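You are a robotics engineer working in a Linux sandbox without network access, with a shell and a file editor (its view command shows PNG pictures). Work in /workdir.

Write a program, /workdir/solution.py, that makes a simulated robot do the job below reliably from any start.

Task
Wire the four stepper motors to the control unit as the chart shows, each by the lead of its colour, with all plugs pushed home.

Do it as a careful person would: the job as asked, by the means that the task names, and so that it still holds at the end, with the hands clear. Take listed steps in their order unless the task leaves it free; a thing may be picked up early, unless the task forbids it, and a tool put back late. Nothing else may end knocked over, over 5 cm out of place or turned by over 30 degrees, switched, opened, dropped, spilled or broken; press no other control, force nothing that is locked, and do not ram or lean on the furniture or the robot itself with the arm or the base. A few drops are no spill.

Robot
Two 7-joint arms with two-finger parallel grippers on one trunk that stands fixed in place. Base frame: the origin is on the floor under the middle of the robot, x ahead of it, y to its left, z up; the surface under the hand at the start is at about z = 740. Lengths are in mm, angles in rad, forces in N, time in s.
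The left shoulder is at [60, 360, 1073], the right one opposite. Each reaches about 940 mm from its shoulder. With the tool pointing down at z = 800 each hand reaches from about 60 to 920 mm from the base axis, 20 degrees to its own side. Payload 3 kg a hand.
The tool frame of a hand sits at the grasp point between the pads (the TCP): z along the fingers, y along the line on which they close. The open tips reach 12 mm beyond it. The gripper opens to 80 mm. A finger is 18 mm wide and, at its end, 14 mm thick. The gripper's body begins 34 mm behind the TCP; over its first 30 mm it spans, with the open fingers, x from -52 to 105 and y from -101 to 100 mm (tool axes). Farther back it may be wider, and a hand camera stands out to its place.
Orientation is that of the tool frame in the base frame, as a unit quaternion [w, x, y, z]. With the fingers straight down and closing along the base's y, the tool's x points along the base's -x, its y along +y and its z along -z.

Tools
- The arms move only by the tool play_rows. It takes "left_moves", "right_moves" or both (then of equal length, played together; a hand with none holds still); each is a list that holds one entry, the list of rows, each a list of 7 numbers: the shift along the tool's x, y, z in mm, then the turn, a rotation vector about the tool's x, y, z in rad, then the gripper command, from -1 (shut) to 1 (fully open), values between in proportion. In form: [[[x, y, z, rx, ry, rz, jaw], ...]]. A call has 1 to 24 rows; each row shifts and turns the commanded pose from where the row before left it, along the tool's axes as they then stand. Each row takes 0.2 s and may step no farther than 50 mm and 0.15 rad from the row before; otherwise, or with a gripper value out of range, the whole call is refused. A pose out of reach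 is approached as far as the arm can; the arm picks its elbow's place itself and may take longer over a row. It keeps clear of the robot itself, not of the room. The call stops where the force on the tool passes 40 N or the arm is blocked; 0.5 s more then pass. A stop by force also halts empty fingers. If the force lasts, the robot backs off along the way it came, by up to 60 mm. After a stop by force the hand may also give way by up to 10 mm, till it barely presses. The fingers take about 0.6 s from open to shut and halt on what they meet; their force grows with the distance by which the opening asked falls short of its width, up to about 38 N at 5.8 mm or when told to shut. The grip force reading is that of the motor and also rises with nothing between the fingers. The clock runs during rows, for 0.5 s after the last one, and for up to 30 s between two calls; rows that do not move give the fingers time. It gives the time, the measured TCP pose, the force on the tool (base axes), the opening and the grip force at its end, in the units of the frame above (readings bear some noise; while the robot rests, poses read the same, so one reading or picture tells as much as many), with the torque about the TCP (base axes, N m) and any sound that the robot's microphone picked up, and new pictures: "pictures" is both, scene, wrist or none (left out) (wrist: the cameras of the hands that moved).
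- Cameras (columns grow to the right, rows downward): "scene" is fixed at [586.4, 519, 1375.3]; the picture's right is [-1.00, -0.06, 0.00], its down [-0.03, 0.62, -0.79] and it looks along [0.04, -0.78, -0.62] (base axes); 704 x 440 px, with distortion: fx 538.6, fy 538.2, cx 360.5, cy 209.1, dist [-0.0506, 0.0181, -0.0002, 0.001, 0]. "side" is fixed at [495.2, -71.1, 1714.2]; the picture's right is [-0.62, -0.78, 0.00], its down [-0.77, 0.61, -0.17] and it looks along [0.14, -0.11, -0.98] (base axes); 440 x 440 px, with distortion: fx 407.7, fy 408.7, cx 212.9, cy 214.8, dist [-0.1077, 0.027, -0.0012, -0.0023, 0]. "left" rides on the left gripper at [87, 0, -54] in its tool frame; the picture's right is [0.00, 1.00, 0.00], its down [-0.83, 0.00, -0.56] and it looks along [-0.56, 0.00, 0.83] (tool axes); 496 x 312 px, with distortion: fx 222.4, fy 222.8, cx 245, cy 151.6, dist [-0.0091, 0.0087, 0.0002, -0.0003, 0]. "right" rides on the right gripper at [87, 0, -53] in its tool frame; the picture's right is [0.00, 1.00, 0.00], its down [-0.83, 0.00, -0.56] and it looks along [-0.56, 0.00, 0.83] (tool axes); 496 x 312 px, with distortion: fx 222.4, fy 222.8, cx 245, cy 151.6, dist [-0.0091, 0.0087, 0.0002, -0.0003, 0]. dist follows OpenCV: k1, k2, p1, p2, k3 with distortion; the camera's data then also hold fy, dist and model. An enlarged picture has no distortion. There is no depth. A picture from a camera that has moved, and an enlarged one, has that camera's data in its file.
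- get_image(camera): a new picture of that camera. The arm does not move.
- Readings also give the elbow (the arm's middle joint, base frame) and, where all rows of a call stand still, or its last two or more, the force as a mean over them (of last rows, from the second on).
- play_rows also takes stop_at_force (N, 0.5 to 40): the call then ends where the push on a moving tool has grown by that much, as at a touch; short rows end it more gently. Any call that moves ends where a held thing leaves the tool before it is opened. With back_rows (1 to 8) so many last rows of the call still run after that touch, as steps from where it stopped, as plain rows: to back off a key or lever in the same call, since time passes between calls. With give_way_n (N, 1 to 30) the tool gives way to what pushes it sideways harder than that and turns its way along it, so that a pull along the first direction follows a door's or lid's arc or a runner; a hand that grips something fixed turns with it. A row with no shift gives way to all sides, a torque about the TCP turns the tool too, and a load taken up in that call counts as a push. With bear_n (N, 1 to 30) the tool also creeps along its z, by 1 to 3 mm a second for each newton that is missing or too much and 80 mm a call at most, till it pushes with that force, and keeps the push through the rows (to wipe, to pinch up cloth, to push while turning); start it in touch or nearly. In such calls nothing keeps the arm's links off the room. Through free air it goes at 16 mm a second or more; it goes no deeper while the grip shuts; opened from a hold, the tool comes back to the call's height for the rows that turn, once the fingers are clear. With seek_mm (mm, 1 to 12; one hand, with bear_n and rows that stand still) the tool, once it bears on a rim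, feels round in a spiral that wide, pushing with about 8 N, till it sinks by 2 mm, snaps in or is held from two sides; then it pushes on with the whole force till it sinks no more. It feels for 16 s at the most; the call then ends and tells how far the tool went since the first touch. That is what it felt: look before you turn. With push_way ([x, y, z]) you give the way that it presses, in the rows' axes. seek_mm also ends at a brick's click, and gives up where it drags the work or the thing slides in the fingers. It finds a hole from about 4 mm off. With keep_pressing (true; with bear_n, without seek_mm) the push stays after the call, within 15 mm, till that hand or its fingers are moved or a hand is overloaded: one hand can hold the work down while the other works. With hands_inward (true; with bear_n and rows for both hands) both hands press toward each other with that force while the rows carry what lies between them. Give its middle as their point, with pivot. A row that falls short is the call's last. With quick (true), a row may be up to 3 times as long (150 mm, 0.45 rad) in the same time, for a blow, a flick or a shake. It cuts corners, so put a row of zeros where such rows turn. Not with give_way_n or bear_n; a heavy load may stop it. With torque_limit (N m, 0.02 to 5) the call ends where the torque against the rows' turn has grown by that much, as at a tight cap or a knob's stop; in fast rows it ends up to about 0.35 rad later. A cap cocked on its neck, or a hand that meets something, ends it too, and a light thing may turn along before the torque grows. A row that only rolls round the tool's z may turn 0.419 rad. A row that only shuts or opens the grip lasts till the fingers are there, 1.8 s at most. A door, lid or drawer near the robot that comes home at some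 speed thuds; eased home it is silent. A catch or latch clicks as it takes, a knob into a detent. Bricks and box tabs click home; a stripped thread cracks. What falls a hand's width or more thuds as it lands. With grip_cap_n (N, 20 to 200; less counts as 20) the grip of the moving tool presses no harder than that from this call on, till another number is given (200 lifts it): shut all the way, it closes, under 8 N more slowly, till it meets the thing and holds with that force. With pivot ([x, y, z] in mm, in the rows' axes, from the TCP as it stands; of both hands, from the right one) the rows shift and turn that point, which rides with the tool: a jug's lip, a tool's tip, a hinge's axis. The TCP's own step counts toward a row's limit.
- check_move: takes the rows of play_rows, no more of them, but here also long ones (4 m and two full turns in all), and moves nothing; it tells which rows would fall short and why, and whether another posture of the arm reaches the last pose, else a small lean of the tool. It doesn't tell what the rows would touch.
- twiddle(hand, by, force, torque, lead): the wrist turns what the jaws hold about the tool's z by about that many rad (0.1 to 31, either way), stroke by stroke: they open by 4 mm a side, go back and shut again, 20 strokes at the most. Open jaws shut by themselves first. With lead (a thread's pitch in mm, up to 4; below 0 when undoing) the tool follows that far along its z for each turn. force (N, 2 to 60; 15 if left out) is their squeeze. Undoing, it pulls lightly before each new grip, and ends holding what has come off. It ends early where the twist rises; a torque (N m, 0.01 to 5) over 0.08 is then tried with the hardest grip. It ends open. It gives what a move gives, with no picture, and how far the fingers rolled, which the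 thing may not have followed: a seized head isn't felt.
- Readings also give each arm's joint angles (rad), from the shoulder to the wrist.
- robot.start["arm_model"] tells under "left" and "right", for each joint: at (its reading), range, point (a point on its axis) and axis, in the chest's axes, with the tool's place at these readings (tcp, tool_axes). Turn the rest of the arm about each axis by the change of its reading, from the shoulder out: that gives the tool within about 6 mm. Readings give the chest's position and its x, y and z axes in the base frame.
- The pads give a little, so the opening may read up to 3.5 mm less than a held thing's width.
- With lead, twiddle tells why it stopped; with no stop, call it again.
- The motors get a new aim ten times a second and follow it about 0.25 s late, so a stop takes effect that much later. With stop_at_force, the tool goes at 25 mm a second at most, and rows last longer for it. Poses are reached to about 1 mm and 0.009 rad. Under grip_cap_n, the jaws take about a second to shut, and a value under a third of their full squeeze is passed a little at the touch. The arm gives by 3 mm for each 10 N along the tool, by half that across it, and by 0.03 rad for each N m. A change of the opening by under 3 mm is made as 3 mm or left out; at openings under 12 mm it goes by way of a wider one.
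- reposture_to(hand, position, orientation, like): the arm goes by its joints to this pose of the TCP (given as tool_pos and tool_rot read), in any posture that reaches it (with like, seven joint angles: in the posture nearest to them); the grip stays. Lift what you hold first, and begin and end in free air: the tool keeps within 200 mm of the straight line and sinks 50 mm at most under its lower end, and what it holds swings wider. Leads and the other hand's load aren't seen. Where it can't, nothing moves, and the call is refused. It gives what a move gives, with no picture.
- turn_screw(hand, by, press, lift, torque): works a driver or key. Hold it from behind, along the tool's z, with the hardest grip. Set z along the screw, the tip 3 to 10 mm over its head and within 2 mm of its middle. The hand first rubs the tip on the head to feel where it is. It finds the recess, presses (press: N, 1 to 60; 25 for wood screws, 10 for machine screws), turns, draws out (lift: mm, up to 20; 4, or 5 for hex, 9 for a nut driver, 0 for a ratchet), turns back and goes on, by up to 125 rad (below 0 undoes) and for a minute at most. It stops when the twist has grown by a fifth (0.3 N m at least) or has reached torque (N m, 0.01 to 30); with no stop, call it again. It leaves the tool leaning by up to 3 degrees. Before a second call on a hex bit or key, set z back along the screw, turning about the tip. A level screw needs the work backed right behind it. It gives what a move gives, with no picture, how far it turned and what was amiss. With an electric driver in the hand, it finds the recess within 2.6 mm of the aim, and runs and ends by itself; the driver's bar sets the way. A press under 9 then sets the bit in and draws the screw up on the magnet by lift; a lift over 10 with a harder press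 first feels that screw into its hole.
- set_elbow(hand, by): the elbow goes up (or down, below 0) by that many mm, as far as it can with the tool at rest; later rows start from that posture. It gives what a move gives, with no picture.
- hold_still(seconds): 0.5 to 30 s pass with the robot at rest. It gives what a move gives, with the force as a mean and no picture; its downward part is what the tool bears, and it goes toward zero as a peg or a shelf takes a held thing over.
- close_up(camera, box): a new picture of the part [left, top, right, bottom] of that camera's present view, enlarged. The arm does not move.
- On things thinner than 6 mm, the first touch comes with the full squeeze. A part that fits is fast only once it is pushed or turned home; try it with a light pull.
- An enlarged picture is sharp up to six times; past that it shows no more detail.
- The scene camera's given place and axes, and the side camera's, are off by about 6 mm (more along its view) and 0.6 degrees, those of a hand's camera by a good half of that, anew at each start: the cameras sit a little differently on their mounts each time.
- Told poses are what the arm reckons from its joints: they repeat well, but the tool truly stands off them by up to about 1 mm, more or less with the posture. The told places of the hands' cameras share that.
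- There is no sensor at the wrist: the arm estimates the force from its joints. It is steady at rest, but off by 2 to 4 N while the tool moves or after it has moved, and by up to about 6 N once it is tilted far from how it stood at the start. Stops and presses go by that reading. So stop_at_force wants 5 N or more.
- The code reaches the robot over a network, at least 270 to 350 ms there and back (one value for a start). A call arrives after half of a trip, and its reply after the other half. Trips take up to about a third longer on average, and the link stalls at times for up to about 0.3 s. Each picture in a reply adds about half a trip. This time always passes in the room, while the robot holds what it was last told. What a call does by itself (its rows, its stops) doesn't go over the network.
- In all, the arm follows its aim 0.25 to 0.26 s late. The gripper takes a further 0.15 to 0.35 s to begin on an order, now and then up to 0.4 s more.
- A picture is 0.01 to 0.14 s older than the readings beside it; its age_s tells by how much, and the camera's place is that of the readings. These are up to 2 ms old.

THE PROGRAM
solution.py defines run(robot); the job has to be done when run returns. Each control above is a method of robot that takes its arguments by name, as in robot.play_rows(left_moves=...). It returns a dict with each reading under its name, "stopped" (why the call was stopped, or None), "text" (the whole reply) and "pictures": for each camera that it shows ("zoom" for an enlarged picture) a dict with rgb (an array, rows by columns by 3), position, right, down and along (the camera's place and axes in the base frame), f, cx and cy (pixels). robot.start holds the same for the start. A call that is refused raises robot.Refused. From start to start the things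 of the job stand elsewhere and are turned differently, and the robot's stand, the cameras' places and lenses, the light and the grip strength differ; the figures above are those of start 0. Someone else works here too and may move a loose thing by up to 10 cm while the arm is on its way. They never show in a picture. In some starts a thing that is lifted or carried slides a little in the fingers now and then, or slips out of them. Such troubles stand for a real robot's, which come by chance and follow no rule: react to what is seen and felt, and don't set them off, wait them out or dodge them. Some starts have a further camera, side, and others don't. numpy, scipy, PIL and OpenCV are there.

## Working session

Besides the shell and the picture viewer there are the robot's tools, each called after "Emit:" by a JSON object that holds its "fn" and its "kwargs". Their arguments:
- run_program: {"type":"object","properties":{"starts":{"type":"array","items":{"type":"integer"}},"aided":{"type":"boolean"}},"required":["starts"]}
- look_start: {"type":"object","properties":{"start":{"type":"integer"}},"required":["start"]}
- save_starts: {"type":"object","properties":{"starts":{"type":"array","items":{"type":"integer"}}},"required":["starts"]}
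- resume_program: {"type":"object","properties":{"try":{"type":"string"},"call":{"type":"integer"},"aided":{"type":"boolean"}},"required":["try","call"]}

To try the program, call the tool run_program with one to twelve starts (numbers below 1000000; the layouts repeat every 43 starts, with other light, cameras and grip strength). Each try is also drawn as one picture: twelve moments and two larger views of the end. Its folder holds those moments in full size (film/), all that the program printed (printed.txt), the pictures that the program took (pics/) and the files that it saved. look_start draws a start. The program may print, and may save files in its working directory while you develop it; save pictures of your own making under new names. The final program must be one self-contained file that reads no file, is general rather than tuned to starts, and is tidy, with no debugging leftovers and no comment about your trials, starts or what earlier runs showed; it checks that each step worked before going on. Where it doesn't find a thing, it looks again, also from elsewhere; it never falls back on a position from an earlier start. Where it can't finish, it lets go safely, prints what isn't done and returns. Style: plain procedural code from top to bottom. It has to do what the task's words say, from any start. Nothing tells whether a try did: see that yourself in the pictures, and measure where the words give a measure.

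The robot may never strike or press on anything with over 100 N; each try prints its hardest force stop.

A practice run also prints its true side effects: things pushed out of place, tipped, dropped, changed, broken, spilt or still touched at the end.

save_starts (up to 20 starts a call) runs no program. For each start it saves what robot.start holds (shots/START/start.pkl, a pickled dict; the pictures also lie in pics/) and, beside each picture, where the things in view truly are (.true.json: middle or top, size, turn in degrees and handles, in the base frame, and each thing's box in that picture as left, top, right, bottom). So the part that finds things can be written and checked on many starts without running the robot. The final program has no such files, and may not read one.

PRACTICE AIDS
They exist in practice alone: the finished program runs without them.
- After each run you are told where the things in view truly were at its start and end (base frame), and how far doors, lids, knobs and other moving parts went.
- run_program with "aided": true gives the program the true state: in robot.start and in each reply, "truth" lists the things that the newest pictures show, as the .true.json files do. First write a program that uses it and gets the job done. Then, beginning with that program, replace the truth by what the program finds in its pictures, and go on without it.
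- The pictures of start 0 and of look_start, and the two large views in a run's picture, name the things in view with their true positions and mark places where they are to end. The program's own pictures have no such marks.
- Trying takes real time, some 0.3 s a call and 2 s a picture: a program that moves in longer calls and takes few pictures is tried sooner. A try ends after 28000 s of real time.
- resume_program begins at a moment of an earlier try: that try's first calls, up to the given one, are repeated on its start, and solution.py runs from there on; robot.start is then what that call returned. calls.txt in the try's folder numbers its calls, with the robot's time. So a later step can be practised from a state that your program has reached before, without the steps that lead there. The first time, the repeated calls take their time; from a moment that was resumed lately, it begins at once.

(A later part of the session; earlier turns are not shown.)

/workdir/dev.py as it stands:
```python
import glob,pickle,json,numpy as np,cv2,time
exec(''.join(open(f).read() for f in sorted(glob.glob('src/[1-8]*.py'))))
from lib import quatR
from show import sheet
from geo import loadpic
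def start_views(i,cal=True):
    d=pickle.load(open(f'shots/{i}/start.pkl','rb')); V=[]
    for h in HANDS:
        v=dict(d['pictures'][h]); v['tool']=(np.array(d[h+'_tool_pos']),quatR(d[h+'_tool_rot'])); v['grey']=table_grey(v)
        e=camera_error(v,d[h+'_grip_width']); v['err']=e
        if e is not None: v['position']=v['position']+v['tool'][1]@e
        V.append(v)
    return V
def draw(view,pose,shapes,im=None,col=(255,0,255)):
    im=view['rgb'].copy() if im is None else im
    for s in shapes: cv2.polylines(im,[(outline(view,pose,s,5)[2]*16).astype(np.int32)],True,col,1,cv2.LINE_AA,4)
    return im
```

Emit:
{"fn": "run_program", "kwargs": {"starts": [12,14,22,5,27,28,29,30,31,11]}}

```text
start 12: the program ran to its end; ended at 870 s after 460 calls; force stops 1, the hardest at 42 N; side effects: none; picture: runs/019_start12/film.png
truly, at the start (base frame, mm): red lead middle [634.0, 235.0, 742.0]; red plug middle [608.0, 120.0, 746.0], turned 178.0 degrees; red plug middle [654.0, 118.0, 746.0], turned 178.0 degrees; green lead middle [683.0, -195.0, 742.0]; green plug middle [696.0, -77.0, 746.0], turned -17.0 degrees; green plug middle [740.0, -91.0, 746.0], turned -17.0 degrees; blue lead middle [753.0, 145.0, 742.0]; blue plug middle [705.0, 45.0, 746.0], turned 153.0 degrees; blue plug middle [746.0, 24.0, 746.0], turned 153.0 degrees; yellow lead middle [565.0, -200.0, 742.0]; yellow plug middle [588.0, -84.0, 746.0], turned -22.0 degrees; yellow plug middle [630.0, -102.0, 746.0], turned -22.0 degrees; levelling nut middle [641.0, 298.0, 747.0], turned 0.0 degrees; levelling nut middle [641.0, 373.0, 747.0], turned 0.0 degrees; levelling nut middle [713.0, 310.0, 747.0], turned 0.0 degrees; levelling nut middle [713.0, 385.0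, 747.0], turned 0.0 degrees
truly, at the end (base frame, mm): red lead middle [659.0, 82.0, 759.0]; red plug middle [772.0, 35.0, 780.0], turned -88.0 degrees; red plug middle [772.0, 120.0, 780.0], turned -90.0 degrees; green lead middle [673.0, -129.0, 765.0]; green plug middle [772.0, -8.0, 780.0], turned -89.0 degrees; green plug middle [772.0, -250.0, 780.0], turned -91.0 degrees; blue lead middle [675.0, 64.0, 766.0]; blue plug middle [772.0, -52.0, 780.0], turned -90.0 degrees; blue plug middle [772.0, 190.0, 780.0], turned -90.0 degrees; yellow lead middle [659.0, -144.0, 761.0]; yellow plug middle [772.0, -96.0, 780.0], turned -89.0 degrees; yellow plug middle [772.0, -180.0, 780.0], turned -89.0 degrees; levelling nut middle [635.0, 292.0, 747.0], turned 3.0 degrees; levelling nut middle [713.0, 310.0, 747.0], turned 0.0 degrees; linear bearing middle [789.0, 315.0, 751.0], turned -90.0 degrees; linear bearing middle [831.0, 315.0, 751.0], turned -90.0 degrees
15 E M2 Y X M3 Z M1 M4

start 14: the program ran to its end; ended at 961 s after 483 calls; force stops 0; side effects: none; picture: runs/019_start14/film.png
truly, at the start (base frame, mm): red lead middle [670.0, 254.0, 742.0]; red plug middle [671.0, 136.0, 746.0], turned -168.0 degrees; red plug middle [716.0, 145.0, 746.0], turned -168.0 degrees; green lead middle [721.0, -238.0, 742.0]; green plug middle [717.0, -137.0, 746.0], turned -19.0 degrees; green plug middle [743.0, -112.0, 746.0], turned 0.0 degrees; blue lead middle [729.0, 140.0, 744.0]; blue plug middle [677.0, 36.0, 746.0], turned 164.0 degrees; blue plug middle [721.0, 24.0, 746.0], turned 164.0 degrees; yellow lead middle [671.0, -205.0, 744.0]; yellow plug middle [603.0, -107.0, 746.0], turned 24.0 degrees; yellow plug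 middle [646.0, -92.0, 746.0], turned 26.0 degrees; levelling nut middle [641.0, 298.0, 747.0], turned 0.0 degrees; levelling nut middle [641.0, 373.0, 747.0], turned 0.0 degrees; levelling nut middle [713.0, 310.0, 747.0], turned 0.0 degrees; levelling nut middle [713.0, 385.0, 747.0], turned 0.0 degrees
truly, at the end (base frame, mm): red lead middle [660.0, 85.0, 759.0]; red plug middle [772.0, 35.0, 780.0], turned -88.0 degrees; red plug middle [772.0, 120.0, 780.0], turned -90.0 degrees; green lead middle [673.0, -128.0, 765.0]; green plug middle [772.0, -8.0, 780.0], turned -89.0 degrees; green plug middle [772.0, -250.0, 780.0], turned -91.0 degrees; blue lead middle [675.0, 77.0, 764.0]; blue plug middle [772.0, -52.0, 780.0], turned -90.0 degrees; blue plug middle [772.0, 190.0, 780.0], turned -90.0 degrees; yellow lead middle [659.0, -144.0, 760.0]; yellow plug middle [772.0, -96.0, 780.0], turned -89.0 degrees; yellow plug middle [772.0, -180.0, 780.0], turned -89.0 degrees; levelling nut middle [713.0, 310.0, 747.0], turned 0.0 degrees; levelling nut middle [641.0, 298.0, 747.0], turned 1.0 degrees; linear bearing middle [789.0, 315.0, 751.0], turned -90.0 degrees; linear bearing middle [831.0, 315.0, 751.0], turned -90.0 degrees
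17 E M3 M2 Y X Z M4 M1

start 22: the program ran to its end; ended at 801 s after 399 calls; force stops 1, the hardest at 41 N; side effects: none; picture: runs/019_start22/film.png
truly, at the start (base frame, mm): red lead middle [619.0, 210.0, 747.0]; red plug middle [586.0, 95.0, 746.0], turned 172.0 degrees; red plug middle [629.0, 95.0, 746.0], turned 172.0 degrees; green lead middle [754.0, -255.0, 742.0]; green plug middle [699.0, -157.0, 746.0], turned 29.0 degrees; green plug middle [739.0, -135.0, 746.0], turned 29.0 degrees; blue lead middle [685.0, 119.0, 742.0]; blue plug middle [656.0, 9.0, 746.0], turned 178.0 degrees; blue plug middle [688.0, -1.0, 746.0], turned 173.0 degrees; yellow lead middle [638.0, -191.0, 742.0]; yellow plug middle [585.0, -85.0, 746.0], turned 15.0 degrees; yellow plug middle [630.0, -73.0, 746.0], turned 15.0 degrees; levelling nut middle [641.0, 298.0, 747.0], turned 0.0 degrees; levelling nut middle [641.0, 373.0, 747.0], turned 0.0 degrees; levelling nut middle [713.0, 310.0, 747.0], turned 0.0 degrees; levelling nut middle [713.0, 385.0, 747.0], turned 0.0 degrees
truly, at the end (base frame, mm): red lead middle [658.0, 85.0, 759.0]; red plug middle [770.0, 37.0, 780.0], turned -94.0 degrees; red plug middle [772.0, 120.0, 780.0], turned -90.0 degrees; green lead middle [675.0, -123.0, 767.0]; green plug middle [772.0, -8.0, 780.0], turned -90.0 degrees; green plug middle [772.0, -250.0, 780.0], turned -91.0 degrees; blue lead middle [749.0, 51.0, 776.0]; blue plug middle [772.0, -52.0, 780.0], turned 90.0 degrees; blue plug middle [772.0, 189.0, 780.0], turned -88.0 degrees; yellow lead middle [660.0, -149.0, 761.0]; yellow plug middle [772.0, -96.0, 780.0], turned -90.0 degrees; yellow plug middle [772.0, -180.0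, 780.0], turned -90.0 degrees; levelling nut middle [641.0, 298.0, 747.0], turned 0.0 degrees; levelling nut middle [641.0, 373.0, 747.0], turned 0.0 degrees; levelling nut middle [713.0, 310.0, 747.0], turned 0.0 degrees; levelling nut middle [713.0, 385.0, 747.0], turned 0.0 degrees
13 X E M2 Y Z M3 M4

start 5: the program ran to its end; ended at 610 s after 336 calls; force stops 1, the hardest at 40 N; side effects: none; picture: runs/019_start5/film.png
truly, at the start (base frame, mm): red lead middle [644.0, 148.0, 742.0]; red plug middle [616.0, 34.0, 746.0], turned 177.0 degrees; red plug middle [662.0, 32.0, 746.0], turned 177.0 degrees; green lead middle [687.0, -280.0, 745.0]; green plug middle [699.0, -160.0, 746.0], turned -15.0 degrees; green plug middle [743.0, -177.0, 746.0], turned -16.0 degrees; blue lead middle [693.0, 47.0, 743.0]; blue plug middle [648.0, -65.0, 746.0], turned -168.0 degrees; blue plug middle [693.0, -56.0, 746.0], turned -168.0 degrees; yellow lead middle [648.0, -288.0, 742.0]; yellow plug middle [587.0, -194.0, 746.0], turned 18.0 degrees; yellow plug middle [625.0, -167.0, 746.0], turned 16.0 degrees; levelling nut middle [641.0, 248.0, 747.0], turned 0.0 degrees; levelling nut middle [713.0, 260.0, 747.0], turned 0.0 degrees; levelling nut middle [641.0, 323.0, 747.0], turned 0.0 degrees; levelling nut middle [713.0, 335.0, 747.0], turned 0.0 degrees
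truly, at the end (base frame, mm): red lead middle [660.0, 37.0, 759.0]; red plug middle [772.0, -14.0, 780.0], turned -90.0 degrees; red plug middle [772.0, 70.0, 780.0], turned -90.0 degrees; green lead middle [673.0, -178.0, 765.0]; green plug middle [772.0, -58.0, 780.0], turned -89.0 degrees; green plug middle [771.0, -300.0, 780.0], turned -91.0 degrees; blue lead middle [680.0, 29.0, 762.0]; blue plug middle [772.0, -102.0, 780.0], turned -91.0 degrees; blue plug middle [772.0, 140.0, 780.0], turned -89.0 degrees; yellow lead middle [659.0, -194.0, 760.0]; yellow plug middle [772.0, -146.0, 780.0], turned -90.0 degrees; yellow plug middle [772.0, -230.0, 780.0], turned -89.0 degrees; levelling nut middle [713.0, 260.0, 747.0], turned 0.0 degrees; levelling nut middle [641.0, 248.0, 747.0], turned 0.0 degrees; linear bearing middle [789.0, 265.0, 751.0], turned -90.0 degrees; linear bearing middle [831.0, 265.0, 751.0], turned -90.0 degrees
10 X Z M3 M2 E Y M1 M4

start 27: the program ran to its end; ended at 691 s after 356 calls; force stops 0; side effects: none; picture: runs/019_start27/film.png
truly, at the start (base frame, mm): red lead middle [605.0, 220.0, 742.0]; red plug middle [618.0, 103.0, 746.0], turned -162.0 degrees; red plug middle [662.0, 117.0, 746.0], turned -163.0 degrees; green lead middle [743.0, -218.0, 742.0]; green plug middle [697.0, -109.0, 746.0], turned 12.0 degrees; green plug middle [742.0, -100.0, 746.0], turned 12.0 degrees; blue lead middle [669.0, 122.0, 743.0]; blue plug middle [683.0, 5.0, 746.0], turned -161.0 degrees; blue plug middle [727.0, 20.0, 746.0], turned -161.0 degrees; yellow lead middle [563.0, -158.0, 742.0]; yellow plug middle [586.0, -42.0, 746.0], turned -22.0 degrees; yellow plug middle [629.0, -59.0, 746.0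], turned -23.0 degrees; levelling nut middle [641.0, 298.0, 747.0], turned 0.0 degrees; levelling nut middle [641.0, 373.0, 747.0], turned 0.0 degrees; levelling nut middle [713.0, 310.0, 747.0], turned 0.0 degrees
truly, at the end (base frame, mm): red lead middle [659.0, 86.0, 760.0]; red plug middle [772.0, 37.0, 781.0], turned -92.0 degrees; red plug middle [772.0, 120.0, 780.0], turned -90.0 degrees; green lead middle [675.0, -128.0, 762.0]; green plug middle [772.0, -8.0, 780.0], turned -89.0 degrees; green plug middle [772.0, -250.0, 780.0], turned -90.0 degrees; blue lead middle [673.0, 67.0, 764.0]; blue plug middle [772.0, -52.0, 780.0], turned -90.0 degrees; blue plug middle [771.0, 189.0, 780.0], turned -88.0 degrees; yellow lead middle [659.0, -144.0, 759.0]; yellow plug middle [772.0, -96.0, 780.0], turned -89.0 degrees; yellow plug middle [772.0, -180.0, 780.0], turned -90.0 degrees; levelling nut middle [713.0, 310.0, 747.0], turned 0.0 degrees; levelling nut middle [641.0, 298.0, 747.0], turned 0.0 degrees; linear bearing middle [789.0, 315.0, 751.0], turned -90.0 degrees; linear bearing middle [831.0, 315.0, 751.0], turned -90.0 degrees
11 E Z X M3 M2 Y M4 M1

start 28: the program ran to its end; ended at 682 s after 359 calls; force stops 0; side effects: none; picture: runs/019_start28/film.png
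truly, at the start (base frame, mm): red lead middle [568.0, 101.0, 742.0]; red plug middle [590.0, -15.0, 746.0], turned -158.0 degrees; red plug middle [633.0, 3.0, 746.0], turned -158.0 degrees; green lead middle [686.0, -168.0, 744.0]; green plug middle [692.0, -53.0, 746.0], turned -13.0 degrees; green plug middle [734.0, -58.0, 746.0], turned -15.0 degrees; blue lead middle [732.0, 143.0, 742.0]; blue plug middle [695.0, 31.0, 746.0], turned 173.0 degrees; blue plug middle [740.0, 25.0, 746.0], turned 173.0 degrees; yellow lead middle [616.0, -214.0, 743.0]; yellow plug middle [576.0, -101.0, 746.0], turned 10.0 degrees; yellow plug middle [616.0, -99.0, 747.0], turned 10.0 degrees; levelling nut middle [641.0, 298.0, 747.0], turned 0.0 degrees; levelling nut middle [713.0, 310.0, 747.0], turned 0.0 degrees; levelling nut middle [641.0, 373.0, 747.0], turned 0.0 degrees; linear bearing middle [789.0, 315.0, 751.0], turned -90.0 degrees
truly, at the end (base frame, mm): red lead middle [659.0, 85.0, 760.0]; red plug middle [772.0, 36.0, 780.0], turned -89.0 degrees; red plug middle [772.0, 120.0, 780.0], turned -91.0 degrees; green lead middle [675.0, -136.0, 761.0]; green plug middle [772.0, -8.0, 780.0], turned -89.0 degrees; green plug middle [772.0, -250.0, 780.0], turned -91.0 degrees; blue lead middle [674.0, 68.0, 762.0]; blue plug middle [772.0, -52.0, 780.0], turned -91.0 degrees; blue plug middle [772.0, 189.0, 780.0], turned -88.0 degrees; yellow lead middle [660.0, -146.0, 760.0]; yellow plug middle [772.0, -96.0, 780.0], turned -90.0 degrees; yellow plug middle [772.0, -180.0, 780.0], turned -89.0 degrees; levelling nut middle [713.0, 310.0, 747.0], turned 0.0 degrees; levelling nut middle [641.0, 298.0, 747.0], turned 0.0 degrees; linear bearing middle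 [789.0, 315.0, 751.0], turned -90.0 degrees; linear bearing middle [831.0, 315.0, 751.0], turned -90.0 degrees
11 X M2 Y E M3 Z M4 M1

start 29: the program ran to its end; ended at 738 s after 388 calls; force stops 0; side effects: none; picture: runs/019_start29/film.png
truly, at the start (base frame, mm): red lead middle [630.0, 212.0, 742.0]; red plug middle [614.0, 95.0, 746.0], turned -177.0 degrees; red plug middle [660.0, 98.0, 746.0], turned -177.0 degrees; green lead middle [697.0, -178.0, 744.0]; green plug middle [716.0, -56.0, 746.0], turned -17.0 degrees; green plug middle [753.0, -83.0, 746.0], turned -12.0 degrees; blue lead middle [752.0, 195.0, 742.0]; blue plug middle [704.0, 92.0, 746.0], turned 159.0 degrees; blue plug middle [747.0, 75.0, 746.0], turned 159.0 degrees; yellow lead middle [624.0, -225.0, 744.0]; yellow plug middle [591.0, -109.0, 746.0], turned 9.0 degrees; yellow plug middle [637.0, -110.0, 746.0], turned 6.0 degrees; levelling nut middle [642.0, 303.0, 747.0], turned 5.0 degrees; levelling nut middle [641.0, 373.0, 747.0], turned 0.0 degrees; levelling nut middle [713.0, 310.0, 747.0], turned 0.0 degrees; levelling nut middle [713.0, 385.0, 747.0], turned 0.0 degrees
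truly, at the end (base frame, mm): red lead middle [659.0, 85.0, 759.0]; red plug middle [772.0, 36.0, 780.0], turned -89.0 degrees; red plug middle [772.0, 120.0, 780.0], turned -91.0 degrees; green lead middle [675.0, -129.0, 759.0]; green plug middle [772.0, -8.0, 780.0], turned -89.0 degrees; green plug middle [772.0, -250.0, 780.0], turned -90.0 degrees; blue lead middle [675.0, 67.0, 762.0]; blue plug middle [772.0, -52.0, 780.0], turned -92.0 degrees; blue plug middle [772.0, 190.0, 780.0], turned -90.0 degrees; yellow lead middle [658.0, -141.0, 761.0]; yellow plug middle [772.0, -96.0, 780.0], turned -89.0 degrees; yellow plug middle [772.0, -180.0, 781.0], turned -90.0 degrees; levelling nut middle [713.0, 310.0, 747.0], turned 0.0 degrees; levelling nut middle [642.0, 304.0, 747.0], turned 5.0 degrees; linear bearing middle [789.0, 315.0, 751.0], turned -90.0 degrees; linear bearing middle [831.0, 315.0, 751.0], turned -90.0 degrees
12 X M2 Y E M3 Z M4 M1

start 30: the program ran to its end; ended at 621 s after 333 calls; force stops 0; side effects: none; picture: runs/019_start30/film.png
truly, at the start (base frame, mm): red lead middle [604.0, 213.0, 742.0]; red plug middle [590.0, 95.0, 746.0], turned -175.0 degrees; red plug middle [636.0, 99.0, 746.0], turned -175.0 degrees; green lead middle [701.0, -164.0, 742.0]; green plug middle [693.0, -46.0, 746.0], turned -7.0 degrees; green plug middle [739.0, -52.0, 746.0], turned -7.0 degrees; blue lead middle [651.0, 160.0, 744.0]; blue plug middle [693.0, 48.0, 746.0], turned -143.0 degrees; blue plug middle [730.0, 76.0, 746.0], turned -143.0 degrees; yellow lead middle [564.0, -233.0, 742.0]; yellow plug middle [591.0, -118.0, 746.0], turned -25.0 degrees; yellow plug middle [633.0, -137.0, 746.0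], turned -25.0 degrees; levelling nut middle [641.0, 298.0, 747.0], turned 0.0 degrees; levelling nut middle [641.0, 373.0, 747.0], turned 0.0 degrees; levelling nut middle [713.0, 310.0, 747.0], turned 0.0 degrees; levelling nut middle [713.0, 385.0, 747.0], turned 0.0 degrees
truly, at the end (base frame, mm): red lead middle [659.0, 77.0, 762.0]; red plug middle [772.0, 36.0, 780.0], turned -90.0 degrees; red plug middle [772.0, 120.0, 780.0], turned -90.0 degrees; green lead middle [674.0, -128.0, 764.0]; green plug middle [772.0, -8.0, 780.0], turned -89.0 degrees; green plug middle [772.0, -250.0, 780.0], turned -90.0 degrees; blue lead middle [675.0, 71.0, 761.0]; blue plug middle [772.0, -52.0, 780.0], turned -90.0 degrees; blue plug middle [772.0, 190.0, 780.0], turned -89.0 degrees; yellow lead middle [659.0, -144.0, 760.0]; yellow plug middle [772.0, -96.0, 780.0], turned -90.0 degrees; yellow plug middle [772.0, -180.0, 780.0], turned -90.0 degrees; levelling nut middle [713.0, 310.0, 747.0], turned 0.0 degrees; levelling nut middle [641.0, 298.0, 747.0], turned 0.0 degrees; linear bearing middle [789.0, 315.0, 751.0], turned -90.0 degrees; linear bearing middle [831.0, 315.0, 751.0], turned -90.0 degrees
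10 E Z X M2 Y M3 M1 M4

start 31: the program ran to its end; ended at 796 s after 420 calls; force stops 1, the hardest at 40 N; side effects: none; picture: runs/019_start31/film.png
truly, at the start (base frame, mm): red lead middle [565.0, 129.0, 742.0]; red plug middle [597.0, 16.0, 746.0], turned -153.0 degrees; red plug middle [638.0, 36.0, 746.0], turned -153.0 degrees; green lead middle [673.0, -214.0, 743.0]; green plug middle [701.0, -100.0, 746.0], turned -22.0 degrees; green plug middle [744.0, -119.0, 746.0], turned -25.0 degrees; blue lead middle [695.0, 121.0, 742.0]; blue plug middle [680.0, 4.0, 746.0], turned -176.0 degrees; blue plug middle [726.0, 8.0, 746.0], turned -176.0 degrees; yellow lead middle [607.0, -197.0, 743.0]; yellow plug middle [585.0, -79.0, 746.0], turned 1.0 degrees; yellow plug middle [631.0, -84.0, 746.0], turned -1.0 degrees; levelling nut middle [641.0, 298.0, 747.0], turned 0.0 degrees; levelling nut middle [713.0, 310.0, 747.0], turned 0.0 degrees; levelling nut middle [641.0, 373.0, 747.0], turned 0.0 degrees; levelling nut middle [713.0, 385.0, 747.0], turned 0.0 degrees
truly, at the end (base frame, mm): red lead middle [660.0, 86.0, 759.0]; red plug middle [772.0, 36.0, 780.0], turned -90.0 degrees; red plug middle [772.0, 120.0, 780.0], turned -91.0 degrees; green lead middle [675.0, -135.0, 761.0]; green plug middle [772.0, -8.0, 780.0], turned -89.0 degrees; green plug middle [772.0, -250.0, 780.0], turned -90.0 degrees; blue lead middle [675.0, 69.0, 761.0]; blue plug middle [772.0, -52.0, 780.0], turned -91.0 degrees; blue plug middle [772.0, 190.0, 780.0], turned -89.0 degrees; yellow lead middle [661.0, -152.0, 758.0]; yellow plug middle [772.0, -96.0, 780.0], turned -90.0 degrees; yellow plug middle [772.0, -180.0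, 780.0], turned -90.0 degrees; levelling nut middle [713.0, 310.0, 747.0], turned 0.0 degrees; levelling nut middle [641.0, 298.0, 747.0], turned 0.0 degrees; linear bearing middle [789.0, 315.0, 751.0], turned -90.0 degrees; linear bearing middle [831.0, 315.0, 751.0], turned -90.0 degrees
14 X M3 Z M2 Y E M1 M4

start 11: the program ran to its end; ended at 844 s after 450 calls; force stops 0; side effects: none; picture: runs/019_start11/film.png
truly, at the start (base frame, mm): red lead middle [636.0, 119.0, 742.0]; red plug middle [615.0, 8.0, 746.0], turned 176.0 degrees; red plug middle [660.0, 5.0, 746.0], turned 176.0 degrees; green lead middle [728.0, -270.0, 742.0]; green plug middle [702.0, -155.0, 746.0], turned 2.0 degrees; green plug middle [748.0, -154.0, 746.0], turned 2.0 degrees; blue lead middle [731.0, 37.0, 742.0]; blue plug middle [700.0, -77.0, 746.0], turned 176.0 degrees; blue plug middle [746.0, -80.0, 746.0], turned 176.0 degrees; yellow lead middle [601.0, -258.0, 742.0]; yellow plug middle [615.0, -141.0, 746.0], turned -18.0 degrees; yellow plug middle [658.0, -155.0, 746.0], turned -18.0 degrees
truly, at the end (base frame, mm): red lead middle [661.0, -21.0, 758.0]; red plug middle [772.0, -64.0, 780.0], turned -91.0 degrees; red plug middle [772.0, 20.0, 780.0], turned -90.0 degrees; green lead middle [674.0, -228.0, 761.0]; green plug middle [772.0, -108.0, 780.0], turned -88.0 degrees; green plug middle [772.0, -350.0, 780.0], turned -91.0 degrees; blue lead middle [674.0, -31.0, 764.0]; blue plug middle [772.0, -152.0, 780.0], turned -91.0 degrees; blue plug middle [772.0, 90.0, 780.0], turned -89.0 degrees; yellow lead middle [659.0, -246.0, 760.0]; yellow plug middle [772.0, -196.0, 780.0], turned -89.0 degrees; yellow plug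 middle [772.0, -280.0, 780.0], turned -88.0 degrees; levelling nut middle [713.0, 210.0, 747.0], turned 0.0 degrees; levelling nut middle [641.0, 198.0, 747.0], turned -1.0 degrees; linear bearing middle [789.0, 215.0, 751.0], turned -90.0 degrees; linear bearing middle [831.0, 215.0, 751.0], turned -90.0 degrees
15 X E M2 Y M3 Z M1 M4
```

```bash
cd /workdir && python3 lg.py 019 22 12 14 5 27 28 29 30 31 11 | sed 's/(the readings are from after the stop);//g; s/ hand): the force on the tool passed its limit at//g; s/| enter[^|]*False[^|]*seek/seek/g; s/, 10.0, /, /g' | cut -c1-330; OMP_NUM_THREADS=1 python3 t4.py 019 22:5 22:6 22:7 22:8 22:9 22:10 22:11 22:12 22:13
```

```text
#### 22
0 plug red X left 15.3 | down [0.2 0.3 3.9] seated 1.7
1 Er; 2 drag blue Z right 26.4 (4, 90, 25, -35, '(-168 107 6|-172 0 0)')
3 M2r; 4 plug green Y right 4.3 seek seated -0.0
5 drag blue Z left 24.9 (4, 270, 50, 0, '(-159 30 6|-147 0 0)') | down [0.3 0.1 1.6]
6 plug blue Z left 12.0 seek seated 1.5
7 drag blue M3 left 0.9 (2, 270, 50, 0, '(-192 41 6|-143 0 0)')
8 M3r; 9 plug red M1 left 90.9 seek | push 4.0 True False [-2.1 -0.5 1.1] [-25.1 8.3 7.2] | push 7.0 True False [-1.6 -0.5 1. ] [-34.4 10.4 9.6] | STOP 617.9 (left 41 N  | push 10.0 False False [-1.7 -0.5 1.1] [-8.6 4.9 3.3] seated -1.7
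10 plug yellow M4 right 90.0 | down [0.6 0.5 2.9] seated 0.1
11 drag red M1 right 92.3 (10, 119, 85, 0, '(-51 80 6|-19 0 0)') | dragged 2.0 [ 3.1 0.6 -0.9] stopped in row 4 (right hand): the force on the tool changed by as much as was asked; the commanded pose now lies on the row's line, as far along as the tool got
12  | NO STEP
#### 12
0 Er; 1 M2r; 2 Yr; 3 drag red X left 23.5 (8, 239, 50, 35, 35.0, '(-115 99 6|-78 0 0)')
4 Xl; 5 plug blue M3 left 26.7 | grasp 11.7 (-79 81 18|-130 -5 12) | shut 14.7 44.1 | out of reach -5.762191619179248
6 M3r; 7 drag blue Z left 2.0 (3, 150, 85, 35, '(-89 132 6|43 0 0)')
8 plug blue Z left 8.0 | grasp 8.4 (-102 122 13|28 -11 0) seated 1.1
9 drag red M1 right 90.9 (5, 90, 25, 35, '(-102 72 6|-48 0 0)')
10 plug red M1 left 90.1 | push 4.0 True False [-1.2 -1.3 0.1] [-19.8 2.8 5.3] | push 7.0 True False [-0.9 -1.3 0.1] [-30.4 5.5 7.7] | STOP 602.6 (left 42 N  | push 10.0 False True [ 0.5 -1.3 0.1] [-3.7 -2. 1.9] seated 0.2
11 drag yellow M4 right 90.8 (5, 330, 50, 0, '(-117 -77 6|76 0 0)')
12 plug yellow M4 right 90.5
13 drag yellow M4 right 91.2 (7, 270, 50, -35, '(-97 -72 6|49 0 0)')
14 plug yellow M4 right 90.3 seek | stops so far: 1, the hardest at 42 N seated 0.7
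#### 14
0 Er; 1 M3l; 2 drag blue Z left 6.7 (15, 0, 25, 35, '(-65 40 6|-100 0 0)')
3 drag blue Z left 7.9 (14, 29, 25, 35, '(-48 31 7|-94 0 0)')
4 drag blue Z left 3.9 (6, 180, 85, 35, '(-46 73 6|-21 0 0)')
5 plug green M2 right 26.5 | grasp 12.5 (-72 -108 18|61 -18 -8) seated 0.7
6 Yr; 7 drag red X left 33.7 (8, 210, 85, 0, 35.0, '(-96 127 6|-63 0 0)')
8 drag red X left 22.7 (5, 270, 50, -35, '(-141 66 7|-85 0 0)')
9 drag red X left 23.3 (6, 239, 50, -35, '(-154 35 6|-79 0 0)')
10 drag red X left 23.4 (10, 90, 85, 35, '(-121 143 6|-72 0 0)')
11 Xl; 12 Zl; 13 drag yellow M4 right 90.9 (5, 330, 25, -35, '(-99 -75 6|50 0 0)')
14 M4r; 15 drag red M1 left 91.1 (5, 59, 25, 35, '(-104 99 7|-57 0 0)')
16 M1l; #### 5
0 plug red X left 15.0 | shut 15.5 37.1 seated -0.1
1 plug blue Z left 16.5 | STOP 99.2 (left 40 N  t seated -2.1
2 M3r; 3 plug green M2 right 18.5 seek | stops so far: 1, the hardest at 40 N seated 0.5
4 drag yellow E right 22.2 (4, 300, 85, 0, '(-118 -138 6|106 0 0)')
5 Er; 6 Yr; 7 M1l; 8 drag yellow M4 right 90.9 (4, 270, 25, -35, '(-110 -94 6|56 0 0)')
9 M4r; #### 27
0 Er; 1 plug blue Z left 18.1
2 plug blue Z left 12.3 seek | heard: snap seated -1.1
3 Xl; 4 M3l; 5 plug green M2 right 24.4 | grasp 9.1 (-89 -81 18|103 -5 -12) seated 0.3
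6 drag green Y right 2.8 (4, 210, 85, -35, '(-102 -147 7|-49 0 0)')
7 Yr; 8 M4r; 9 drag red M1 right 90.9 (4, 0, 25, 35, '(-106 84 6|-52 0 0)')
10 plug red M1 left 90.4 seek seated -1.1
#### 28
0 Xl; 1 M2r; 2 drag green Y right 5.8 (7, 210, 130, 0, '(-40 -101 6|-20 0 0)')
3 Yr; 4 Er; 5 plug blue M3 left 21.8 | grasp 10.2 (-92 65 18|-89 -11 12) seated 0.1
6 drag blue Z left 2.7 (4, 150, 85, 35, '(-100 138 6|47 0 0)')
7 Zl; 8 M4r; 9 drag red M1 left 91.2 (9, 300, 50, 0, '(-158 -4 6|-85 0 0)')
10 M1l; #### 29
0 Xl; 1 plug green M2 right 23.1 | grasp 10.0 (-72 -29 18|53 -17 -8) seated 0.5
2 drag green Y right 3.2 (4, 210, 85, -35, '(-52 -138 6|2 0 0)')
3 plug green Y right 1.0 seek seated 0.2
4 plug yellow E right 17.7 | grasp 9.2 (-156 -101 14|93 -8 0) | down [0.5 0.2 2.8] seek seated -0.1
5 drag blue M3 left 33.5 (12, 239, 85, -35, '(-102 47 7|-79 0 0)')
6 plug blue M3 left 19.7 seek seated -0.5
7 drag blue Z left 3.4 (4, 150, 85, 0, '(-56 78 6|23 0 0)')
8 Zl; 9 plug yellow M4 right 90.6 seek | heard: snap seated -0.5
10 drag red M1 right 91.0 (5, 239, 50, 0, '(-175 3 7|-74 0 0)')
11 M1l; #### 30
0 Er; 1 plug blue Z left 15.1 seek seated 0.2
2 plug red X left 20.4 | grasp 12.7 (-148 132 14|-84 -12 -4) | down [0.3 0.6 3. ] seated 0.6
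3 M2r; 4 drag green Y right 2.3 (3, 239, 85, 0, '(-46 -92 6|-3 0 0)')
5 Yr; 6 M3l; 7 M1l; 8 drag yellow M4 right 90.9 (5, 330, 25, -35, '(-94 -80 7|47 0 0)')
9 M4r; #### 31
0 Xl; 1 plug blue M3 left 18.5 seek seated -0.5
2 Zl; 3 M2r; 4 drag green Y right 1.8 (4, 239, 130, -35, '(-55 -219 6|-12 0 0)') | dragged 2.0 [-0.6 1.1 1.3] stopped in row 17 (right hand): the force on the tool changed by as much as was asked; the commanded pose now lies on the row's line, as far along as the tool got
5 Yr; 6 drag yellow E right 23.9 (11, 330, 85, -35, '(-125 -82 6|116 0 0)')
7 plug yellow E right 19.8 | grasp 8.5 (-142 -108 14|124 -10 0) | STOP 427.4 (right 40 N  | down [ 0.7 0. 10.5] | shut 21.7 0.1
8 drag yellow E right 24.7 (11, 270, 50, -35, '(-123 -103 6|116 0 0)')
9 drag yellow E right 23.6 (11, 330, 50, -35, '(-118 -131 6|129 0 0)')
10 Er; 11 drag red M1 right 91.0 (5, 239, 50, 0, '(-170 9 7|-72 0 0)')
12 M1l; 13 plug yellow M4 right 98.9 | grasp 9.3 (-174 -144 14|114 -11 0) | down [0.3 0. 2.6] seated -0.1
#### 11
0 Xl; 1 Er; 2 M2r; 3 plug green Y right 6.5 | no grip
4 drag green Y right 1.8 (4, 210, 85, -35, '(-84 -115 6|-38 0 0)')
5 Yr; 6 drag blue M3 left 33.4 (3, 210, 50, 0, '(-83 30 6|-53 0 0)')
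7 M3r; 8 drag blue Z right 1.7 (4, 150, 50, 0, '(-54 86 6|-1 0 0)')
9 plug blue Z left 0.0 seek seek seated -3.1
10 Zl; 11 drag red M1 right 90.9 (5, 90, 25, 35, '(-100 75 6|-46 0 0)')
12 M1r; 13 drag yellow M4 right 91.4 (7, 119, 50, 35, '(-165 10 6|71 0 0)')
14 M4r; 
```

View /workdir/tmp/a.png

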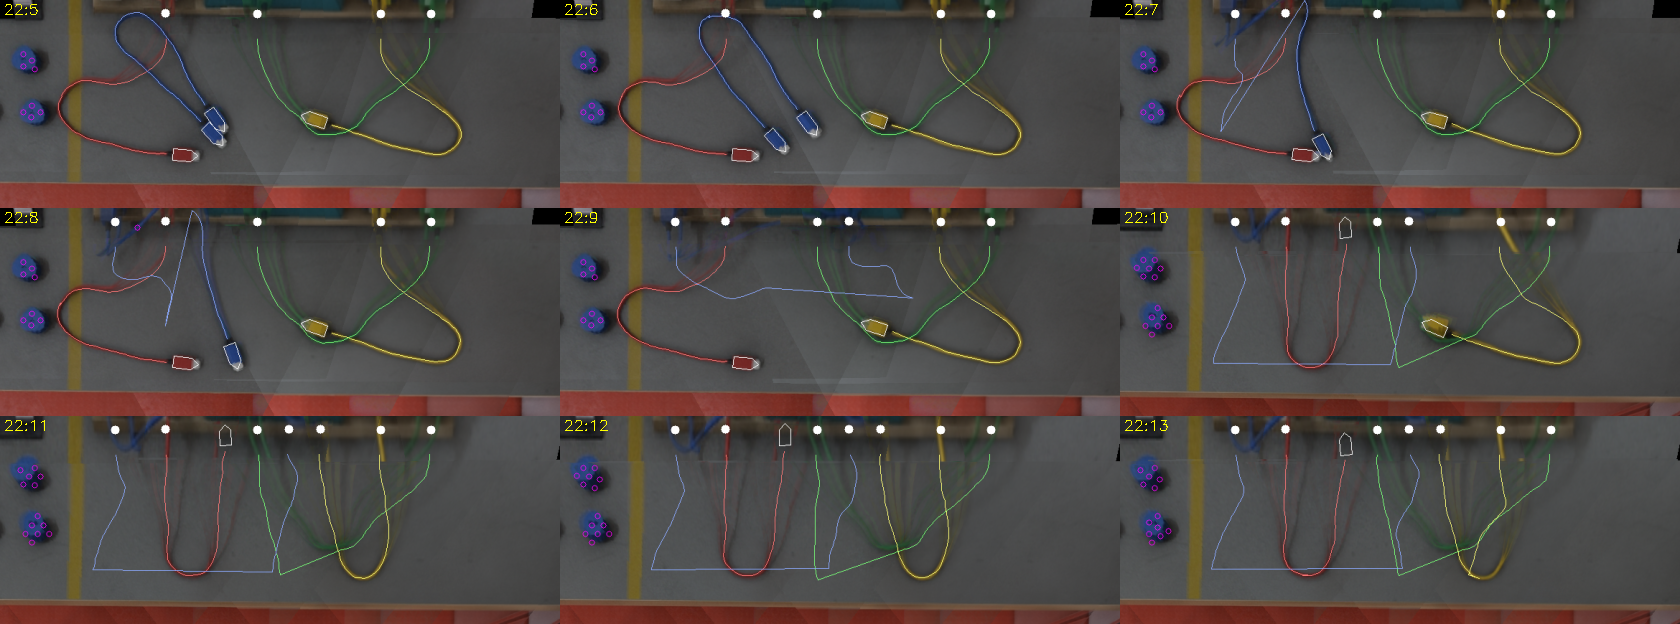

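```bash
cd /workdir && wc -l src/*.py && cat dev_v3.py && cat build.sh
```

```text
   41 src/1_head.py
  126 src/2_geometry.py
  166 src/3_fitting.py
  182 src/4_robot.py
  268 src/5_survey.py
  113 src/6a_grasp.py
  203 src/6b_drag.py
   77 src/6c_plan.py
  250 src/7_handling.py
    9 src/8_log.py
 1435 total
PRE=[]
def run(robot):
    if PRE: robot.start['pictures']={h:robot.get_image(camera=h)['pictures'][h] for h in HANDS}
    job=new_job(robot); job['socket_y']=dict(PORT_Y,**dict(zip('ZXEY',MOTOR_Y)))
    job['wiring']={'red':('X','M1'),'green':('Y','M2'),'blue':('Z','M3'),'yellow':('E','M4')}
    if PRE:
        for h in HANDS: withdraw(job,h)
    find_cameras_and_rig(job)
    for s in PRE: job['plugged'][s]={'colour':[c for c in LEADS if s in job['wiring'][c]][0],'hand':'left','depth':None}
    for n in range(32):
        scene=survey(job); dump(job,'s%02d'%n,scene)
        log('==',n,'t',job['readings']['t'],*job['plugged'])
        step=choose_step(job,scene)
        if step is None: log('NO STEP'); break
        log('DO','drag' if 'path' in step else 'plug',step['colour'],step.get('socket','HAUL'),step['hand'],round(step['cost'],1),step.get('log',''))
        clear_for(job,step['hand'])
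        if 'path' in step: drag_clear(job,scene,step)
        else: plug_in(job,scene,step)
        job['tried'].append(step['tool'][0])
        if len(job['plugged'])==8: check_seated(job)
        if len(job['plugged'])==8: break
    scene=survey(job); dump(job,'s%02d'%(n+1),scene)
    print(n+1,*job['plugged'])
#!/bin/bash
cd /workdir; cat src/[1-8]*.py ${1:-src/9_run.py} > solution.py; python3 -m py_compile solution.py && echo built
```

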